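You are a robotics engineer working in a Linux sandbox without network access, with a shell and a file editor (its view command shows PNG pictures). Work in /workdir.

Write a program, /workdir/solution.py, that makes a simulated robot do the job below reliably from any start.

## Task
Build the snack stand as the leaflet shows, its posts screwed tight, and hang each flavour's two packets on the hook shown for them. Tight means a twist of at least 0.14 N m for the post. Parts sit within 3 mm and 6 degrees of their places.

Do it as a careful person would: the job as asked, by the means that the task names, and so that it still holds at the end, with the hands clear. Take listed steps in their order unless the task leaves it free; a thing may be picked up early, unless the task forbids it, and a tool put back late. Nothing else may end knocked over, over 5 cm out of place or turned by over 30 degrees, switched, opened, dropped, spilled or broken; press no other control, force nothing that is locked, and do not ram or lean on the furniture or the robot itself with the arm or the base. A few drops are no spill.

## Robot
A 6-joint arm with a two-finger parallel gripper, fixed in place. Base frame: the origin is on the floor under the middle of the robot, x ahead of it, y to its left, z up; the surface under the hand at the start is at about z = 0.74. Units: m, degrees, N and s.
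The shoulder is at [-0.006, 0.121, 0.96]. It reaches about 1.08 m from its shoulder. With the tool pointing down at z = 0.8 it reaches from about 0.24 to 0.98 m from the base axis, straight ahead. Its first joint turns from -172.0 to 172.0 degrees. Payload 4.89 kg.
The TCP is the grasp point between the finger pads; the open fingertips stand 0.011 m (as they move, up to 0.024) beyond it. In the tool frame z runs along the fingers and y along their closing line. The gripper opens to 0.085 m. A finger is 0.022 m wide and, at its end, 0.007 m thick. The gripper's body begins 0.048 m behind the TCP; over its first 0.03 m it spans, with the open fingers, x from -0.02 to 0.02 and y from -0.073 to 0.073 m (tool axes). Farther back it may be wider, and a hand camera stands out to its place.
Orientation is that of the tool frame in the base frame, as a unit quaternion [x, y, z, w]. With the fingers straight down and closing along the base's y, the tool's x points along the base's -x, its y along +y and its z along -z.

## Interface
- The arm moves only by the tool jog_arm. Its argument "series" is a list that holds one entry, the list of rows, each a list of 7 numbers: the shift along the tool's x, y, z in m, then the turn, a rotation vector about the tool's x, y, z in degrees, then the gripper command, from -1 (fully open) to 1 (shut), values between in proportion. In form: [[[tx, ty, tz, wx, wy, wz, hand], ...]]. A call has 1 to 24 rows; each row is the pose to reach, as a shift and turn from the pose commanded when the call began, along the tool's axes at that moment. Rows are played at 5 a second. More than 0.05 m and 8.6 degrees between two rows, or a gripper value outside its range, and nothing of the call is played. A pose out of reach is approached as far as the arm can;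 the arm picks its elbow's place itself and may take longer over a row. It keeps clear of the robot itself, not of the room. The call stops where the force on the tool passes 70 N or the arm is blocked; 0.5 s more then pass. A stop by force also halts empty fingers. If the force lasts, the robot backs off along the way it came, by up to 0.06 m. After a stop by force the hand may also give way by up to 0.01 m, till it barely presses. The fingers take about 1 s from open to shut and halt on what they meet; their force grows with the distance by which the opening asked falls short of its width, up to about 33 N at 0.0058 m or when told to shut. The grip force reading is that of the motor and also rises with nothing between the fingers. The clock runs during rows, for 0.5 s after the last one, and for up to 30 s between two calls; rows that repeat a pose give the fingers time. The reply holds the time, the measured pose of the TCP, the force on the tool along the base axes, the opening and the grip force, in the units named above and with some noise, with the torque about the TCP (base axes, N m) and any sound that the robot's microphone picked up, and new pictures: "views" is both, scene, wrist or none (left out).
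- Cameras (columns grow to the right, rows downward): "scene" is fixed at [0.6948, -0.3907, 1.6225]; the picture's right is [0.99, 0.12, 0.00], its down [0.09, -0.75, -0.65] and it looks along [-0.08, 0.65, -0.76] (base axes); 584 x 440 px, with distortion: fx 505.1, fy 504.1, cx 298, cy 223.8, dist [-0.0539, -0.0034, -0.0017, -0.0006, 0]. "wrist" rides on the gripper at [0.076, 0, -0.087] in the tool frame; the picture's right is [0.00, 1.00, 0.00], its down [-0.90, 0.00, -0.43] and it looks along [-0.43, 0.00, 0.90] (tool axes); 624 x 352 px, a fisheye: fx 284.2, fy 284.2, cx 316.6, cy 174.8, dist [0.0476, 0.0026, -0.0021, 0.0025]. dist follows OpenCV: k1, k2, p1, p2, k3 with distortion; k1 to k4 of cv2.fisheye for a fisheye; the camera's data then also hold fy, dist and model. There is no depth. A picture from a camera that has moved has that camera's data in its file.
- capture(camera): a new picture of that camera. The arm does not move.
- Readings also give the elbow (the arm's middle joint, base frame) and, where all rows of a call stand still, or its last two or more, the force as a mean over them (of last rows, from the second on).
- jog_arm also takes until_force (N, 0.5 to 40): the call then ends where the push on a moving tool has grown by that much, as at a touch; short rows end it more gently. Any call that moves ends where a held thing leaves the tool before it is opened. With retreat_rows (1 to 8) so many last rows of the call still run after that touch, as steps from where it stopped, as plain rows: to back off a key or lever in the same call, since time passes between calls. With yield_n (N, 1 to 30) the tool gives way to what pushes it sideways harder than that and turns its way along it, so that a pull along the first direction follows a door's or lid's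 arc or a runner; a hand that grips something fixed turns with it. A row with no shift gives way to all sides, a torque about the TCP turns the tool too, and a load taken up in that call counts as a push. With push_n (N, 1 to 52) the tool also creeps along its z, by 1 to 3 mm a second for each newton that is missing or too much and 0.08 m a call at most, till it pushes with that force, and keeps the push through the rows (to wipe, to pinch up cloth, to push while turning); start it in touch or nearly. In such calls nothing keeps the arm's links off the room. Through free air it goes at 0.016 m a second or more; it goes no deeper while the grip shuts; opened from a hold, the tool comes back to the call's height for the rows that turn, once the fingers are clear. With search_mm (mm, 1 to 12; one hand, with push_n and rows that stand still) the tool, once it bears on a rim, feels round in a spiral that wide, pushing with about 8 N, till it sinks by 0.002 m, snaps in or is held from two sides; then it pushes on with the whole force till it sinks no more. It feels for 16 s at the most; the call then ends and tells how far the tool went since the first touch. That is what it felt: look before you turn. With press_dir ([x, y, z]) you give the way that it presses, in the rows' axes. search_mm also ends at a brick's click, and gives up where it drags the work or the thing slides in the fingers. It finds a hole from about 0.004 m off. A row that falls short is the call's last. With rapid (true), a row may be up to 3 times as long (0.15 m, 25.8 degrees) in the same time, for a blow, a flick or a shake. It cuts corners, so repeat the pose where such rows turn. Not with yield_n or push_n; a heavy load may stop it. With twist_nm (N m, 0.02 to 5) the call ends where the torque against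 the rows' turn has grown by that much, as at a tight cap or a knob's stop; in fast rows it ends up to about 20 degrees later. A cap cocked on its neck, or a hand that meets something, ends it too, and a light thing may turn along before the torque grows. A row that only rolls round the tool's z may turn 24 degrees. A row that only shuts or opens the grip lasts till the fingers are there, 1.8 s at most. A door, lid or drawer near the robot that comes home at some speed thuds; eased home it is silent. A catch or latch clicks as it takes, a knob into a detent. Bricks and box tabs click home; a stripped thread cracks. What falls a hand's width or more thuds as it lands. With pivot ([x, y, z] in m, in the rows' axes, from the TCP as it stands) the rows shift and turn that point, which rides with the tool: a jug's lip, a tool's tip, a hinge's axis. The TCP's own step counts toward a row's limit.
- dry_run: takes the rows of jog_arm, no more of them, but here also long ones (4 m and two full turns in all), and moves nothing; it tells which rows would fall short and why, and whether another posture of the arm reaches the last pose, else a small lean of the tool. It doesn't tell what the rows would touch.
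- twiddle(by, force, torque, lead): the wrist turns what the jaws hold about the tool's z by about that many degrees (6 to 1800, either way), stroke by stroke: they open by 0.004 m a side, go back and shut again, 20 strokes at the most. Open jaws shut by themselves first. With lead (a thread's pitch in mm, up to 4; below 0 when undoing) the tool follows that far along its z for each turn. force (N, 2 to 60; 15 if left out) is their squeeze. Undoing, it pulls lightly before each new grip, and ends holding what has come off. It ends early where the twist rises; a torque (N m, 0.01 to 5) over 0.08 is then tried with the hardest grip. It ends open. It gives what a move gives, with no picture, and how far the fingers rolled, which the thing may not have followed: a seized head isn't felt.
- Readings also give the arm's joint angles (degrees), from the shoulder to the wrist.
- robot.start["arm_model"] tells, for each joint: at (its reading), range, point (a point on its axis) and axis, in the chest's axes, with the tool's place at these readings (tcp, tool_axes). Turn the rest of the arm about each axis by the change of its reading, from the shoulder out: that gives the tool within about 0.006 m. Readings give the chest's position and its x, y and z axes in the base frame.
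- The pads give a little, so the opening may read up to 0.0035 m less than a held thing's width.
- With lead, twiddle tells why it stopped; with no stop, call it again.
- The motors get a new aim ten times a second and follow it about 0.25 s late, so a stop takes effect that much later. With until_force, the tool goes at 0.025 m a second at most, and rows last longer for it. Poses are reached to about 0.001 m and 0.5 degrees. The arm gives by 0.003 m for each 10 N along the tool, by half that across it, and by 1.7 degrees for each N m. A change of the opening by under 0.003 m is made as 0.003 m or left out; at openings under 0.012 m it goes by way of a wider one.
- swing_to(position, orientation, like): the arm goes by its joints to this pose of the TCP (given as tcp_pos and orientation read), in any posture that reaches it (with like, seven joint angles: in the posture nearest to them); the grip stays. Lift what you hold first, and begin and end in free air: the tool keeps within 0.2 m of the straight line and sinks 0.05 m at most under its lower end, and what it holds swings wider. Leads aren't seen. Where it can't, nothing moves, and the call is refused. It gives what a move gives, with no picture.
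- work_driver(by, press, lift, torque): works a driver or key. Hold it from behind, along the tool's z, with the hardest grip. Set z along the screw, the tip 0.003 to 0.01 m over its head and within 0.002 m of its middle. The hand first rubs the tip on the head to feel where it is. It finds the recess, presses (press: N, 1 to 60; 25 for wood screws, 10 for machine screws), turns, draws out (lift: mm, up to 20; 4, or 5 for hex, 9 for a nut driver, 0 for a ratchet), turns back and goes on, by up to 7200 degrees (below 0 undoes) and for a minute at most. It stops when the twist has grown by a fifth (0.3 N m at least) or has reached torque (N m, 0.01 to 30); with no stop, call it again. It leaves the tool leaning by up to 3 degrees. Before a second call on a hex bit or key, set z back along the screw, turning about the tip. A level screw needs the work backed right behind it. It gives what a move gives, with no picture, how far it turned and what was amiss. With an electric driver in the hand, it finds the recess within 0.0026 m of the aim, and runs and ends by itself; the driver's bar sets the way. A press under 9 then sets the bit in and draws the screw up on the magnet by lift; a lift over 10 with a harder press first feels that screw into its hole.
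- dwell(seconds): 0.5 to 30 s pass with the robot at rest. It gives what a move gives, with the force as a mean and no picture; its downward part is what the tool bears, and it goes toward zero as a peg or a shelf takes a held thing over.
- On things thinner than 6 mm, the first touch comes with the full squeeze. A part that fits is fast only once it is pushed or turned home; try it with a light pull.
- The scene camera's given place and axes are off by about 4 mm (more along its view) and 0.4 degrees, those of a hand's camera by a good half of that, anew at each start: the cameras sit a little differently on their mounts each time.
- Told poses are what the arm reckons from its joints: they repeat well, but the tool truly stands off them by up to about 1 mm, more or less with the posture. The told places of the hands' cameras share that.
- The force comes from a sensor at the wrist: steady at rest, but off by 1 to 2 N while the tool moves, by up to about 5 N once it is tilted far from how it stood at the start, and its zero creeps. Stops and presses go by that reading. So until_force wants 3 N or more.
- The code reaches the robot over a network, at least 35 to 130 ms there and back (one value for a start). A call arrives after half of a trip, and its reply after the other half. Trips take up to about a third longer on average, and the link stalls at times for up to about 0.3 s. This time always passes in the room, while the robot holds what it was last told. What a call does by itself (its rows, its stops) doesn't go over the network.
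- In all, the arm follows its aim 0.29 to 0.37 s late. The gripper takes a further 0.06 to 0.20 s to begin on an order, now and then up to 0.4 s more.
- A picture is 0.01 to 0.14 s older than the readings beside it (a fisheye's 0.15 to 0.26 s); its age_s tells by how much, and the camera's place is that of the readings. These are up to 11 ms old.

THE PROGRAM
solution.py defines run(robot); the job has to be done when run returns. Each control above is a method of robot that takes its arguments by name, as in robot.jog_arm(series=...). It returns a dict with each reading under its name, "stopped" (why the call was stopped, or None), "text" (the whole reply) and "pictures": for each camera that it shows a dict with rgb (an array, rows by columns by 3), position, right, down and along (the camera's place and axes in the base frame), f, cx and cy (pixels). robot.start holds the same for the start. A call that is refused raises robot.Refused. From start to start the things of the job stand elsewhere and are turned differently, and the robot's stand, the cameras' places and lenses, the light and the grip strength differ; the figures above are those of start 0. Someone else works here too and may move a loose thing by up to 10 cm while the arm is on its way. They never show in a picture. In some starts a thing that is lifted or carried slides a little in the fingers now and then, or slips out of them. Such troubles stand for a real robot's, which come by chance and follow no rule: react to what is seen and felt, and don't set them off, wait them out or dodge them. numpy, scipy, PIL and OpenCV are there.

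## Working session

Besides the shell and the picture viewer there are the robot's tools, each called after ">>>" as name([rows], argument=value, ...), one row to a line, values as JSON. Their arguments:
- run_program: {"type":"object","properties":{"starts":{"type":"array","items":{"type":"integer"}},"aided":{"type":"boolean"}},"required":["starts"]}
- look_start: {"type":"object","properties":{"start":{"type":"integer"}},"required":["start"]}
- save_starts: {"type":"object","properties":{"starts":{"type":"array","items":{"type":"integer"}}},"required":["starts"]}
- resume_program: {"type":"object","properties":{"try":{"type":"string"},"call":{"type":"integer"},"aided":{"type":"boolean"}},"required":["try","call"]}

Start 0 reads:
time_s: 0.0
tcp_pos: [0.4504, 0.3641, 1.0036]
orientation: [0.0, 1.0, 0.0, -0.001]
contact_force: [0.0, 0.0, 0.0]
ft_torque: [0.0, 0.0, 0.0]
gripper_width: 0.0853
gripper_force: 0.0
joint angles: [28.4, 6.7, 0.0, 103.6, 110.2, 89.9, 28.4]
elbow: [0.1, 0.0299, 1.382]
chest position: [-0.0001, 0.0001, 0.9599]
chest axes: [[1.0, 0.0, 0.0], [0.0, 1.0, 0.0], [0.0, 0.0, 1.0]]
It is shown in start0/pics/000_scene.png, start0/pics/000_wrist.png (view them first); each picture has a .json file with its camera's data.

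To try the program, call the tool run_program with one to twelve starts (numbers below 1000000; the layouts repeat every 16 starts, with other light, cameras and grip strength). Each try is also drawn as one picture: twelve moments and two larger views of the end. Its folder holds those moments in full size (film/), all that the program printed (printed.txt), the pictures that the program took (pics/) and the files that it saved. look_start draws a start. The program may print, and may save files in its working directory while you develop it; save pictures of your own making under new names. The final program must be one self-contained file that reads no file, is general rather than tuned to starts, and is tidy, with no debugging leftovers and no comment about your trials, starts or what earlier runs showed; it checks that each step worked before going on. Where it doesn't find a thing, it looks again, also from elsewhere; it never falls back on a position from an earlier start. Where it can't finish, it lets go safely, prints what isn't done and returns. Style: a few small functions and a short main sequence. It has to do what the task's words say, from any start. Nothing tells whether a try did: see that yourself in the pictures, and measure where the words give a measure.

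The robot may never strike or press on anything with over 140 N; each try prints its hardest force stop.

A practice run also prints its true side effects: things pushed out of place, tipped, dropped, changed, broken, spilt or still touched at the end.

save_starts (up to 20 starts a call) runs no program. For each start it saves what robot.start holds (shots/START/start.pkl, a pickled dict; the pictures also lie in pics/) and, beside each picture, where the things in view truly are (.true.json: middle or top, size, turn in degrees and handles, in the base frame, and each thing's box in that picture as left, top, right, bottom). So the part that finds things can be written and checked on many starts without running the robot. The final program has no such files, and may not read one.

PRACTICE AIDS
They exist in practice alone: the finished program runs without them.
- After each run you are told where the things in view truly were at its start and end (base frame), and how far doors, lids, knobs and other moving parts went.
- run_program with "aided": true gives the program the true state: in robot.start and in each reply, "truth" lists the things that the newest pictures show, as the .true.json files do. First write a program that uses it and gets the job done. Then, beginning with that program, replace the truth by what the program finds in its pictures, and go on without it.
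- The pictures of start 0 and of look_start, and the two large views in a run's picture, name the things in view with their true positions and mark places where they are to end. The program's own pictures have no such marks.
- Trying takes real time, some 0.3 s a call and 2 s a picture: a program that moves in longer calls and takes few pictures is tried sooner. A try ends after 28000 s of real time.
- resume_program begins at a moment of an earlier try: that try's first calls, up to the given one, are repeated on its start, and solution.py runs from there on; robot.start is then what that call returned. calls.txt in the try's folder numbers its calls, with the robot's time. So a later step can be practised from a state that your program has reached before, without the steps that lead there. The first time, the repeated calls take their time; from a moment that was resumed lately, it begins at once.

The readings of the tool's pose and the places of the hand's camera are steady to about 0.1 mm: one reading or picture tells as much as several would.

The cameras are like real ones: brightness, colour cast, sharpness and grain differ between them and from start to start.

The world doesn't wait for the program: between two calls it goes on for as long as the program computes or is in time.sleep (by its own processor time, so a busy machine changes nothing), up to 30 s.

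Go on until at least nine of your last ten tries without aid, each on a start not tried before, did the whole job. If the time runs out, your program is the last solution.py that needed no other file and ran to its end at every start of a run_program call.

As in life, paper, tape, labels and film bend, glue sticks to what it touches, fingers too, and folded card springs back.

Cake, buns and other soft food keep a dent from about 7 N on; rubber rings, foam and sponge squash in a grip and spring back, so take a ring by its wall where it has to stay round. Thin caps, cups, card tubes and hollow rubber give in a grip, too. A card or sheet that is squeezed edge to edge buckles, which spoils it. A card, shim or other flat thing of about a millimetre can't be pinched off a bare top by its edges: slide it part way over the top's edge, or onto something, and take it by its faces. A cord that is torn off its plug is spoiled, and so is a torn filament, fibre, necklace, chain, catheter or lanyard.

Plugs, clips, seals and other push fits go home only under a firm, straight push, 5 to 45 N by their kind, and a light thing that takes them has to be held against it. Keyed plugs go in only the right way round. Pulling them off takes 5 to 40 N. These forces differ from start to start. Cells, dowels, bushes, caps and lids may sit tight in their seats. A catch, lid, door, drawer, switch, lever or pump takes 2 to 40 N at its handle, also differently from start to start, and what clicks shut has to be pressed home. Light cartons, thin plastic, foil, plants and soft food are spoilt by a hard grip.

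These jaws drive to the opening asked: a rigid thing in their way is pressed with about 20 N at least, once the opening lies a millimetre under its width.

```bash
cd /workdir; ls -laR . | head -50; cat start0/pics/*.json; nproc; free -g; python3 -c "import cv2, scipy, numpy; print(cv2.__version__, scipy.__version__, numpy.__version__)"; python3 --version
```

```text
.:
total 16
drwxr-xr-x  4 agent agent 4096 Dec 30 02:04 .
drwxr-xr-x 22 root  root  4096 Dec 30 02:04 ..
drwxr-xr-x  2 agent agent 4096 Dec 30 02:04 pics
drwxr-xr-x  3 agent agent 4096 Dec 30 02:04 start0

./pics:
total 8
drwxr-xr-x 2 agent agent 4096 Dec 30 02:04 .
drwxr-xr-x 4 agent agent 4096 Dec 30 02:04 ..

./start0:
total 12
drwxr-xr-x 3 agent agent 4096 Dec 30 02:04 .
drwxr-xr-x 4 agent agent 4096 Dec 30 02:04 ..
drwxr-xr-x 2 agent agent 4096 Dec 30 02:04 pics

./start0/pics:
total 716
drwxr-xr-x 2 agent agent   4096 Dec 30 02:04 .
drwxr-xr-x 3 agent agent   4096 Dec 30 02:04 ..
-rw-r--r-- 1 agent agent    279 Jan  1  1970 000_scene.json
-rw-r--r-- 1 agent agent 409405 Jan  1  1970 000_scene.png
-rw-r--r-- 1 agent agent    270 Jan  1  1970 000_wrist.json
-rw-r--r-- 1 agent agent 303948 Jan  1  1970 000_wrist.png
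{"position": [0.6948, -0.3907, 1.6225], "right": [0.9927, 0.1204, 0.0], "down": [0.0912, -0.7514, -0.6535], "along": [-0.0787, 0.6487, -0.7569], "f": 505.1, "cx": 298.0, "cy": 223.8, "fy": 504.1, "dist": [-0.0539, -0.0034, -0.0017, -0.0006, 0], "model": "radial", "age_s": 0.081}{"position": [0.3749, 0.364, 1.0905], "right": [-0.0004, 1.0, 0.0007], "down": [0.9037, 0.0001, 0.4282], "along": [0.4282, 0.0008, -0.9037], "f": 284.2, "cx": 316.6, "cy": 174.8, "fy": 284.2, "dist": [0.0476, 0.0026, -0.0021, 0.0025], "model": "fisheye", "age_s": 0.217}2
               total        used        free      shared  buff/cache   available
Mem:               3           0           3           0           0           3
Swap:              0           0           0
4.12.0 1.16.1 2.3.5
Python 3.13.15
```

View /workdir/start0/pics/000_scene.png

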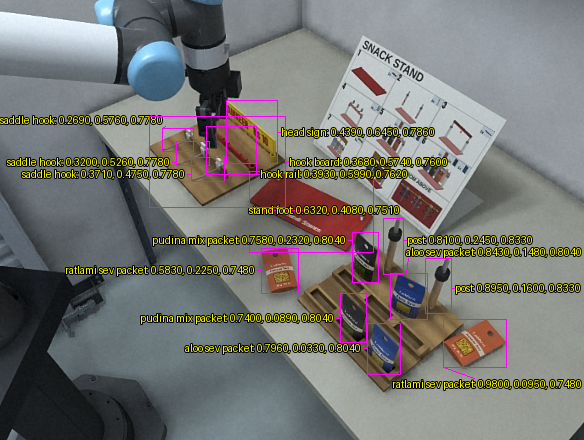

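View /workdir/start0/pics/000_wrist.png

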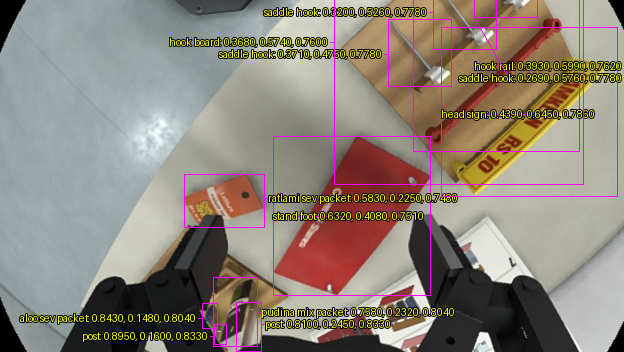

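>>> save_starts(starts=[0,1,2,3,4,5,6,7,8,9,10,11,12,13,14,15])

```text
shots/0: start.pkl, pics/000_scene.true.json, pics/000_wrist.true.json
shots/1: start.pkl, pics/000_scene.true.json, pics/000_wrist.true.json
shots/2: start.pkl, pics/000_scene.true.json, pics/000_wrist.true.json
shots/3: start.pkl, pics/000_scene.true.json, pics/000_wrist.true.json
shots/4: start.pkl, pics/000_scene.true.json, pics/000_wrist.true.json
shots/5: start.pkl, pics/000_scene.true.json, pics/000_wrist.true.json
shots/6: start.pkl, pics/000_scene.true.json, pics/000_wrist.true.json
shots/7: start.pkl, pics/000_scene.true.json, pics/000_wrist.true.json
shots/8: start.pkl, pics/000_scene.true.json, pics/000_wrist.true.json
shots/9: start.pkl, pics/000_scene.true.json, pics/000_wrist.true.json
shots/10: start.pkl, pics/000_scene.true.json, pics/000_wrist.true.json
shots/11: start.pkl, pics/000_scene.true.json, pics/000_wrist.true.json
shots/12: start.pkl, pics/000_scene.true.json, pics/000_wrist.true.json
shots/13: start.pkl, pics/000_scene.true.json, pics/000_wrist.true.json
shots/14: start.pkl, pics/000_scene.true.json, pics/000_wrist.true.json
shots/15: start.pkl, pics/000_scene.true.json, pics/000_wrist.true.json
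```

```bash
cd /workdir; ls -R shots | head -30; cat shots/0/pics/*scene.true.json; python3 -c "
import pickle
d=pickle.load(open('shots/0/start.pkl','rb'))
for k,v in d.items():
    if k!='pictures': print(k,':',v)
print({k:{a:(b if a!='rgb' else b.shape) for a,b in v.items()} for k,v in d['pictures'].items()})
"
```

```text
shots:
0
1
10
11
12
13
14
15
2
3
4
5
6
7
8
9

shots/0:
pics
start.pkl

shots/0/pics:
000_scene.json
000_scene.png
000_scene.true.json
000_wrist.json
000_wrist.png
000_wrist.true.json

{"time_s": 0.0, "things": [{"name": "stand foot", "centre": [0.632, 0.408, 0.751], "size": [0.27, 0.125, 0.023], "yaw": -28.0, "tilt": 0, "foot_top_z": [0.74, 0.763], "box": [249, 171, 373, 252]}, {"name": "hook rail", "centre": [0.393, 0.599, 0.762], "size": [0.255, 0.019, 0.024], "yaw": -45.0, "tilt": 0, "foot_top_z": [0.75, 0.774], "box": [206, 126, 256, 174]}, {"name": "saddle hook", "centre": [0.269, 0.576, 0.778], "size": [0.018, 0.089, 0.036], "yaw": -45.0, "tilt": 2, "foot_top_z": [0.758, 0.797], "box": [162, 128, 193, 151]}, {"name": "saddle hook", "centre": [0.32, 0.526, 0.778], "size": [0.018, 0.089, 0.036], "yaw": -45.0, "tilt": 2, "foot_top_z": [0.758, 0.797], "box": [176, 141, 209, 165]}, {"name": "saddle hook", "centre": [0.371, 0.475, 0.778], "size": [0.018, 0.089, 0.036], "yaw": -45.0, "tilt": 2, "foot_top_z": [0.758, 0.797], "box": [191, 157, 224, 181]}, {"name": "aloo sev packet", "centre": [0.796, 0.033, 0.804], "size": [0.058, 0.017, 0.108], "yaw": -45.0, "tilt": 0, "foot_top_z": [0.75, 0.858], "box": [367, 323, 400, 374]}, {"name": "pudina mix packet", "centre": [0.758, 0.232, 0.804], "size": [0.058, 0.017, 0.108], "yaw": 134.0, "tilt": 0, "foot_top_z": [0.75, 0.858], "box": [352, 232, 378, 282]}, {"name": "ratlami sev packet", "centre": [0.583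, 0.225, 0.748], "size": [0.058, 0.017, 0.108], "yaw": 20.0, "tilt": 91, "foot_top_z": [0.738, 0.758], "box": [261, 248, 298, 293]}, {"name": "aloo sev packet", "centre": [0.843, 0.148, 0.804], "size": [0.058, 0.017, 0.108], "yaw": 152.0, "tilt": 0, "foot_top_z": [0.75, 0.858], "box": [390, 273, 427, 319]}, {"name": "pudina mix packet", "centre": [0.74, 0.089, 0.804], "size": [0.058, 0.017, 0.108], "yaw": -45.0, "tilt": 0, "foot_top_z": [0.75, 0.858], "box": [340, 293, 366, 342]}, {"name": "ratlami sev packet", "centre": [0.98, 0.095, 0.748], "size": [0.058, 0.017, 0.108], "yaw": -56.0, "tilt": 91, "foot_top_z": [0.738, 0.758], "box": [443, 319, 506, 367]}, {"name": "head sign", "centre": [0.439, 0.645, 0.786], "size": [0.256, 0.017, 0.073], "yaw": -45.0, "tilt": 0, "foot_top_z": [0.75, 0.823], "box": [226, 100, 277, 163]}, {"name": "post", "centre": [0.81, 0.245, 0.833], "size": [0.025, 0.025, 0.167], "yaw": -45.0, "tilt": 0, "foot_top_z": [0.75, 0.917], "box": [383, 218, 403, 274]}, {"name": "post", "centre": [0.895, 0.16, 0.833], "size": [0.025, 0.025, 0.167], "yaw": -45.0, "tilt": 0, "foot_top_z": [0.75, 0.917], "box": [425, 258, 451, 313]}, {"name": "hook board", "centre": [0.368, 0.574, 0.76], "size": [0.27, 0.25, 0.04], "yaw": -45.0, "tilt": 0, "foot_top_z": [0.74, 0.78], "box": [149, 116, 285, 207]}]}stopped : None
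text : time_s: 0.0
tcp_pos: [0.4504, 0.3641, 1.0036]
orientation: [0.0, 1.0, 0.0, -0.001]
contact_force: [0.0, 0.0, 0.0]
ft_torque: [0.0, 0.0, 0.0]
gripper_width: 0.0853
gripper_force: 0.0
joint angles: [28.4, 6.7, 0.0, 103.6, 110.2, 89.9, 28.4]
elbow: [0.1, 0.0299, 1.382]
chest position: [-0.0001, 0.0001, 0.9599]
chest axes: [[1.0, 0.0, 0.0], [0.0, 1.0, 0.0], [0.0, 0.0, 1.0]]
time_s : 0.0
tcp_pos : [0.4504, 0.3641, 1.0036]
orientation : [0.0, 1.0, 0.0, -0.001]
contact_force : [0.0, 0.0, 0.0]
ft_torque : [0.0, 0.0, 0.0]
gripper_width : 0.0853
gripper_force : 0.0
joint angles : [28.4, 6.7, 0.0, 103.6, 110.2, 89.9, 28.4]
elbow : [0.1, 0.0299, 1.382]
chest position : [-0.0001, 0.0001, 0.9599]
chest axes : [[1.0, 0.0, 0.0], [0.0, 1.0, 0.0], [0.0, 0.0, 1.0]]
arm_model : {'at': [28.42, 6.69, 0.0, 103.64, 110.24, 89.91, 28.4], 'range': [[-170.0, 170.0], [-95.0, 112.0], [0.0, 0.0], [2.0, 164.0], [-66.0, 273.0], [-170.0, 170.0], [-175.0, 175.0]], 'point': [[0.06, 0.0, 0.0], [-0.0057, 0.1214, 0.0], [-0.0057, 0.1214, 0.0], [0.1002, 0.0297, 0.4221], [0.4235, 0.2047, 0.286], [0.363, 0.3164, 0.286], [0.4508, 0.3641, 0.1858]], 'axis': [[0.0, 0.0, 1.0], [-0.476, 0.8794, 0.0], [0.0, 0.0, 0.0], [-0.476, 0.8794, 0.0], [0.476, -0.8794, 0.0], [-0.8794, -0.476, 0.0015], [-0.0021, 0.0007, -1.0]], 'slides': [False, False, False, False, False, False, False], 'tcp': [0.4504, 0.3642, 0.0438], 'tool_axes': [[-1.0, -0.0005, 0.0021], [-0.0005, 1.0, 0.0007], [-0.0021, 0.0007, -1.0]]}
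{'scene': {'position': array([ 0.6948, -0.3907,  1.6225]), 'right': array([0.9927, 0.1204, 0.    ]), 'down': array([ 0.0912, -0.7514, -0.6535]), 'along': array([-0.0787,  0.6487, -0.7569]), 'f': 505.1, 'cx': 298.0, 'cy': 223.8, 'fy': 504.1, 'dist': array([-0.0539, -0.0034, -0.0017, -0.0006,  0.    ]), 'model': 'radial', 'age_s': 0.081, 'rgb': (440, 584, 3)}, 'wrist': {'position': array([0.3749, 0.364 , 1.0905]), 'right': array([-4.e-04,  1.e+00,  7.e-04]), 'down': array([9.037e-01, 1.000e-04, 4.282e-01]), 'along': array([ 4.282e-01,  8.000e-04, -9.037e-01]), 'f': 284.2, 'cx': 316.6, 'cy': 174.8, 'fy': 284.2, 'dist': array([ 0.0476,  0.0026, -0.0021,  0.0025]), 'model': 'fisheye', 'age_s': 0.217, 'rgb': (352, 624, 3)}}
```

```bash
cd /workdir; mkdir -p tmp; cat > tmp/m.py <<'E'
import cv2, numpy as np, pickle
ims=[cv2.imread(f'shots/{i}/pics/000_scene.png') for i in range(16)]
for k in range(4):
    a=ims[4*k:4*k+4]
    m=np.vstack([np.hstack(a[:2]),np.hstack(a[2:])])
    cv2.imwrite(f'tmp/sc{k}.png',cv2.resize(m,None,fx=1.5,fy=1.5,interpolation=cv2.INTER_CUBIC))
E
python3 tmp/m.py; python3 - <<'E'
import json,pickle
for i in range(16):
    d=pickle.load(open(f'/workdir/shots/{i}/start.pkl','rb'))
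    print('---',i,d['tcp_pos'],d['orientation'],d['chest position'],d['pictures']['scene']['position'],d['pictures']['scene']['along'], d['pictures']['scene']['rgb'].shape, d['pictures']['wrist']['rgb'].shape,d['pictures']['wrist']['f'])
    if i<4:
      t=json.load(open(f'/workdir/shots/{i}/pics/000_scene.true.json'))
      for x in t['things']:
        print('  ',x['name'],x['centre'],x['size'],x['yaw'],x['tilt'],x['foot_top_z'])
E
```

```text
--- 0 [0.4504, 0.3641, 1.0036] [0.0, 1.0, 0.0, -0.001] [-0.0001, 0.0001, 0.9599] [ 0.6948 -0.3907  1.6225] [-0.0787  0.6487 -0.7569] (440, 584, 3) (352, 624, 3) 284.2
   stand foot [0.632, 0.408, 0.751] [0.27, 0.125, 0.023] -28.0 0 [0.74, 0.763]
   hook rail [0.393, 0.599, 0.762] [0.255, 0.019, 0.024] -45.0 0 [0.75, 0.774]
   saddle hook [0.269, 0.576, 0.778] [0.018, 0.089, 0.036] -45.0 2 [0.758, 0.797]
   saddle hook [0.32, 0.526, 0.778] [0.018, 0.089, 0.036] -45.0 2 [0.758, 0.797]
   saddle hook [0.371, 0.475, 0.778] [0.018, 0.089, 0.036] -45.0 2 [0.758, 0.797]
   aloo sev packet [0.796, 0.033, 0.804] [0.058, 0.017, 0.108] -45.0 0 [0.75, 0.858]
   pudina mix packet [0.758, 0.232, 0.804] [0.058, 0.017, 0.108] 134.0 0 [0.75, 0.858]
   ratlami sev packet [0.583, 0.225, 0.748] [0.058, 0.017, 0.108] 20.0 91 [0.738, 0.758]
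   aloo sev packet [0.843, 0.148, 0.804] [0.058, 0.017, 0.108] 152.0 0 [0.75, 0.858]
   pudina mix packet [0.74, 0.089, 0.804] [0.058, 0.017, 0.108] -45.0 0 [0.75, 0.858]
   ratlami sev packet [0.98, 0.095, 0.748] [0.058, 0.017, 0.108] -56.0 91 [0.738, 0.758]
   head sign [0.439, 0.645, 0.786] [0.256, 0.017, 0.073] -45.0 0 [0.75, 0.823]
   post [0.81, 0.245, 0.833] [0.025, 0.025, 0.167] -45.0 0 [0.75, 0.917]
   post [0.895, 0.16, 0.833] [0.025, 0.025, 0.167] -45.0 0 [0.75, 0.917]
   hook board [0.368, 0.574, 0.76] [0.27, 0.25, 0.04] -45.0 0 [0.74, 0.78]
--- 1 [0.3793, 0.4718, 1.0134] [0.0, 1.0, -0.001, -0.001] [0.0001, 0.0, 0.9599] [ 0.6692 -0.3452  1.6207] [-0.0788  0.5802 -0.8106] (440, 584, 3) (352, 624, 3) 284.2
   stand foot [0.681, 0.253, 0.751] [0.27, 0.125, 0.023] 31.0 0 [0.74, 0.763]
   hook rail [0.433, 0.502, 0.762] [0.255, 0.019, 0.024] -36.0 0 [0.75, 0.774]
   saddle hook [0.314, 0.462, 0.778] [0.018, 0.089, 0.036] -36.0 2 [0.758, 0.797]
   saddle hook [0.372, 0.419, 0.778] [0.018, 0.089, 0.036] -36.0 2 [0.758, 0.797]
   saddle hook [0.43, 0.376, 0.778] [0.018, 0.089, 0.036] -36.0 2 [0.758, 0.797]
   aloo sev packet [0.832, -0.074, 0.804] [0.058, 0.017, 0.108] -45.0 0 [0.75, 0.858]
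   pudina mix packet [0.803, 0.115, 0.804] [0.058, 0.017, 0.108] -21.0 0 [0.75, 0.858]
   ratlami sev packet [0.718, 0.04, 0.804] [0.058, 0.017, 0.108] -45.0 0 [0.75, 0.858]
   aloo sev packet [0.828, 0.036, 0.804] [0.058, 0.017, 0.108] -45.0 0 [0.75, 0.858]
   pudina mix packet [0.775, -0.017, 0.804] [0.058, 0.017, 0.108] -45.0 0 [0.75, 0.858]
   ratlami sev packet [0.794, 0.018, 0.804] [0.058, 0.017, 0.108] -39.0 0 [0.75, 0.858]
   head sign [0.471, 0.555, 0.786] [0.256, 0.017, 0.073] -36.0 0 [0.75, 0.823]
   post [0.846, 0.139, 0.833] [0.025, 0.025, 0.167] -45.0 0 [0.75, 0.917]
   post [0.931, 0.054, 0.833] [0.025, 0.025, 0.167] -45.0 0 [0.75, 0.917]
   hook board [0.412, 0.474, 0.76] [0.27, 0.25, 0.04] -36.0 0 [0.74, 0.78]
--- 2 [0.5578, -0.0625, 1.0573] [0.0, 1.0, 0.0, 0.0] [0.0001, -0.0001, 0.96] [ 0.8702 -0.3884  1.4592] [-0.3349  0.6882 -0.6436] (440, 584, 3) (352, 624, 3) 284.2
   stand foot [0.584, 0.357, 0.751] [0.27, 0.125, 0.023] -45.0 0 [0.74, 0.763]
   hook rail [0.358, 0.563, 0.762] [0.255, 0.019, 0.024] -45.0 0 [0.75, 0.774]
   saddle hook [0.234, 0.541, 0.778] [0.018, 0.089, 0.036] -45.0 2 [0.758, 0.797]
   saddle hook [0.285, 0.49, 0.778] [0.018, 0.089, 0.036] -45.0 2 [0.758, 0.797]
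   saddle hook [0.336, 0.439, 0.778] [0.018, 0.089, 0.036] -45.0 2 [0.758, 0.797]
   aloo sev packet [0.689, 0.111, 0.804] [0.058, 0.017, 0.108] 136.0 0 [0.75, 0.858]
   pudina mix packet [0.791, 0.134, 0.804] [0.058, 0.017, 0.108] -32.0 0 [0.75, 0.858]
   ratlami sev packet [0.567, 0.02, 0.748] [0.058, 0.017, 0.108] -71.0 91 [0.738, 0.758]
   aloo sev packet [0.757, 0.107, 0.804] [0.058, 0.017, 0.108] -45.0 0 [0.75, 0.858]
   pudina mix packet [0.704, 0.054, 0.804] [0.058, 0.017, 0.108] -45.0 0 [0.75, 0.858]
   ratlami sev packet [0.877, 0.054, 0.804] [0.058, 0.017, 0.108] -42.0 0 [0.75, 0.858]
   head sign [0.404, 0.609, 0.786] [0.256, 0.017, 0.073] -45.0 0 [0.75, 0.823]
   post [0.775, 0.209, 0.833] [0.025, 0.025, 0.167] -45.0 0 [0.75, 0.917]
   post [0.86, 0.124, 0.833] [0.025, 0.025, 0.167] -45.0 0 [0.75, 0.917]
   packet board [0.761, 0.11, 0.754] [0.25, 0.22, 0.028] -45.0 0 [0.74, 0.768]
--- 3 [0.6162, 0.1305, 1.0809] [-0.001, 1.0, 0.0, 0.001] [-0.0001, -0.0, 0.9601] [ 0.7925 -0.7348  1.5695] [-0.1241  0.8239 -0.553 ] (440, 584, 3) (352, 624, 3) 284.2
   stand foot [0.693, 0.397, 0.751] [0.27, 0.125, 0.023] -171.0 0 [0.74, 0.763]
   hook rail [0.464, 0.598, 0.762] [0.255, 0.019, 0.024] -45.0 0 [0.75, 0.774]
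   saddle hook [0.34, 0.576, 0.778] [0.018, 0.089, 0.036] -45.0 2 [0.758, 0.797]
   saddle hook [0.391, 0.525, 0.778] [0.018, 0.089, 0.036] -45.0 2 [0.758, 0.797]
   saddle hook [0.442, 0.474, 0.778] [0.018, 0.089, 0.036] -45.0 2 [0.758, 0.797]
   aloo sev packet [0.867, 0.033, 0.804] [0.058, 0.017, 0.108] -45.0 0 [0.75, 0.858]
   pudina mix packet [0.807, 0.199, 0.804] [0.058, 0.017, 0.108] -45.0 0 [0.75, 0.858]
   ratlami sev packet [0.944, 0.127, 0.804] [0.058, 0.017, 0.108] 122.0 0 [0.75, 0.858]
   aloo sev packet [0.863, 0.142, 0.804] [0.058, 0.017, 0.108] -45.0 0 [0.75, 0.858]
   pudina mix packet [0.81, 0.089, 0.804] [0.058, 0.017, 0.108] -45.0 0 [0.75, 0.858]
   ratlami sev packet [0.92, 0.086, 0.804] [0.058, 0.017, 0.108] -45.0 0 [0.75, 0.858]
   head sign [0.51, 0.644, 0.786] [0.256, 0.017, 0.073] -45.0 0 [0.75, 0.823]
   post [0.881, 0.245, 0.833] [0.025, 0.025, 0.167] -45.0 0 [0.75, 0.917]
   post [0.966, 0.16, 0.833] [0.025, 0.025, 0.167] -45.0 0 [0.75, 0.917]
   packet board [0.867, 0.146, 0.754] [0.25, 0.22, 0.028] -45.0 0 [0.74, 0.768]
--- 4 [0.576, 0.0647, 1.0217] [0.0, 1.0, 0.0, 0.0] [0.0002, -0.0, 0.9599] [-0.0786  0.4385  1.5595] [ 0.6628 -0.0784 -0.7447] (440, 584, 3) (352, 624, 3) 284.2
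--- 5 [0.5561, -0.0722, 1.1] [0.0, 1.0, 0.0, 0.0] [-0.0001, -0.0001, 0.96] [ 1.0656 -0.4967  1.4327] [-0.4119  0.6334 -0.6551] (440, 584, 3) (352, 624, 3) 284.2
--- 6 [0.5605, -0.0017, 1.0312] [0.001, 1.0, 0.002, 0.0] [0.0002, -0.0001, 0.9599] [ 1.102  -1.0415  1.8567] [-0.3266  0.7233 -0.6084] (440, 584, 3) (352, 624, 3) 284.2
--- 7 [0.3602, 0.4965, 0.9912] [0.0, 1.0, -0.001, -0.001] [0.0, -0.0002, 0.9599] [ 0.5341 -0.3774  1.6099] [-0.0168  0.6442 -0.7647] (440, 584, 3) (352, 624, 3) 284.2
--- 8 [0.5603, 0.0057, 1.0675] [0.001, 1.0, 0.0, 0.0] [-0.0001, 0.0001, 0.96] [ 0.8569 -0.9336  1.6468] [-0.1506  0.7888 -0.5959] (440, 584, 3) (352, 624, 3) 284.2
--- 9 [0.5792, 0.0426, 1.0714] [0.0, 1.0, 0.0, 0.0] [0.0001, 0.0002, 0.96] [-0.0619  0.3176  1.5952] [ 0.6211  0.0259 -0.7833] (440, 584, 3) (352, 624, 3) 284.2
--- 10 [0.6283, 0.0771, 1.0614] [0.0, 1.0, 0.0, -0.001] [-0.0001, 0.0001, 0.96] [ 1.1221 -0.2397  1.5112] [-0.4174  0.5427 -0.7289] (440, 584, 3) (352, 624, 3) 284.2
--- 11 [0.1899, 0.4792, 1.0868] [0.001, 1.0, 0.0, -0.001] [-0.0001, 0.0001, 0.9598] [ 1.0394 -0.7066  1.637 ] [-0.2526  0.7766 -0.5771] (440, 584, 3) (352, 624, 3) 284.2
--- 12 [0.2344, 0.4416, 1.0918] [0.0, 1.0, 0.0, 0.0] [0.0, 0.0001, 0.9601] [ 0.6379 -0.9511  1.6728] [ 0.0323  0.8298 -0.5571] (440, 584, 3) (352, 624, 3) 284.2
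--- 13 [0.521, -0.0042, 0.993] [0.0, 1.0, 0.0, 0.0] [-0.0, 0.0001, 0.9602] [-0.0168  0.4388  1.6819] [ 0.5019 -0.2508 -0.8277] (440, 584, 3) (352, 624, 3) 284.2
--- 14 [0.559, 0.0429, 1.0946] [0.0, 1.0, 0.0, 0.001] [0.0, -0.0001, 0.9601] [ 1.1427 -0.64    1.7048] [-0.3235  0.7005 -0.6362] (440, 584, 3) (352, 624, 3) 284.2
--- 15 [0.521, -0.2741, 1.0779] [-0.001, 1.0, 0.0, 0.001] [-0.0001, 0.0, 0.9599] [ 0.9877 -0.8649  1.8551] [-0.1687  0.694  -0.6999] (440, 584, 3) (352, 624, 3) 284.2
```

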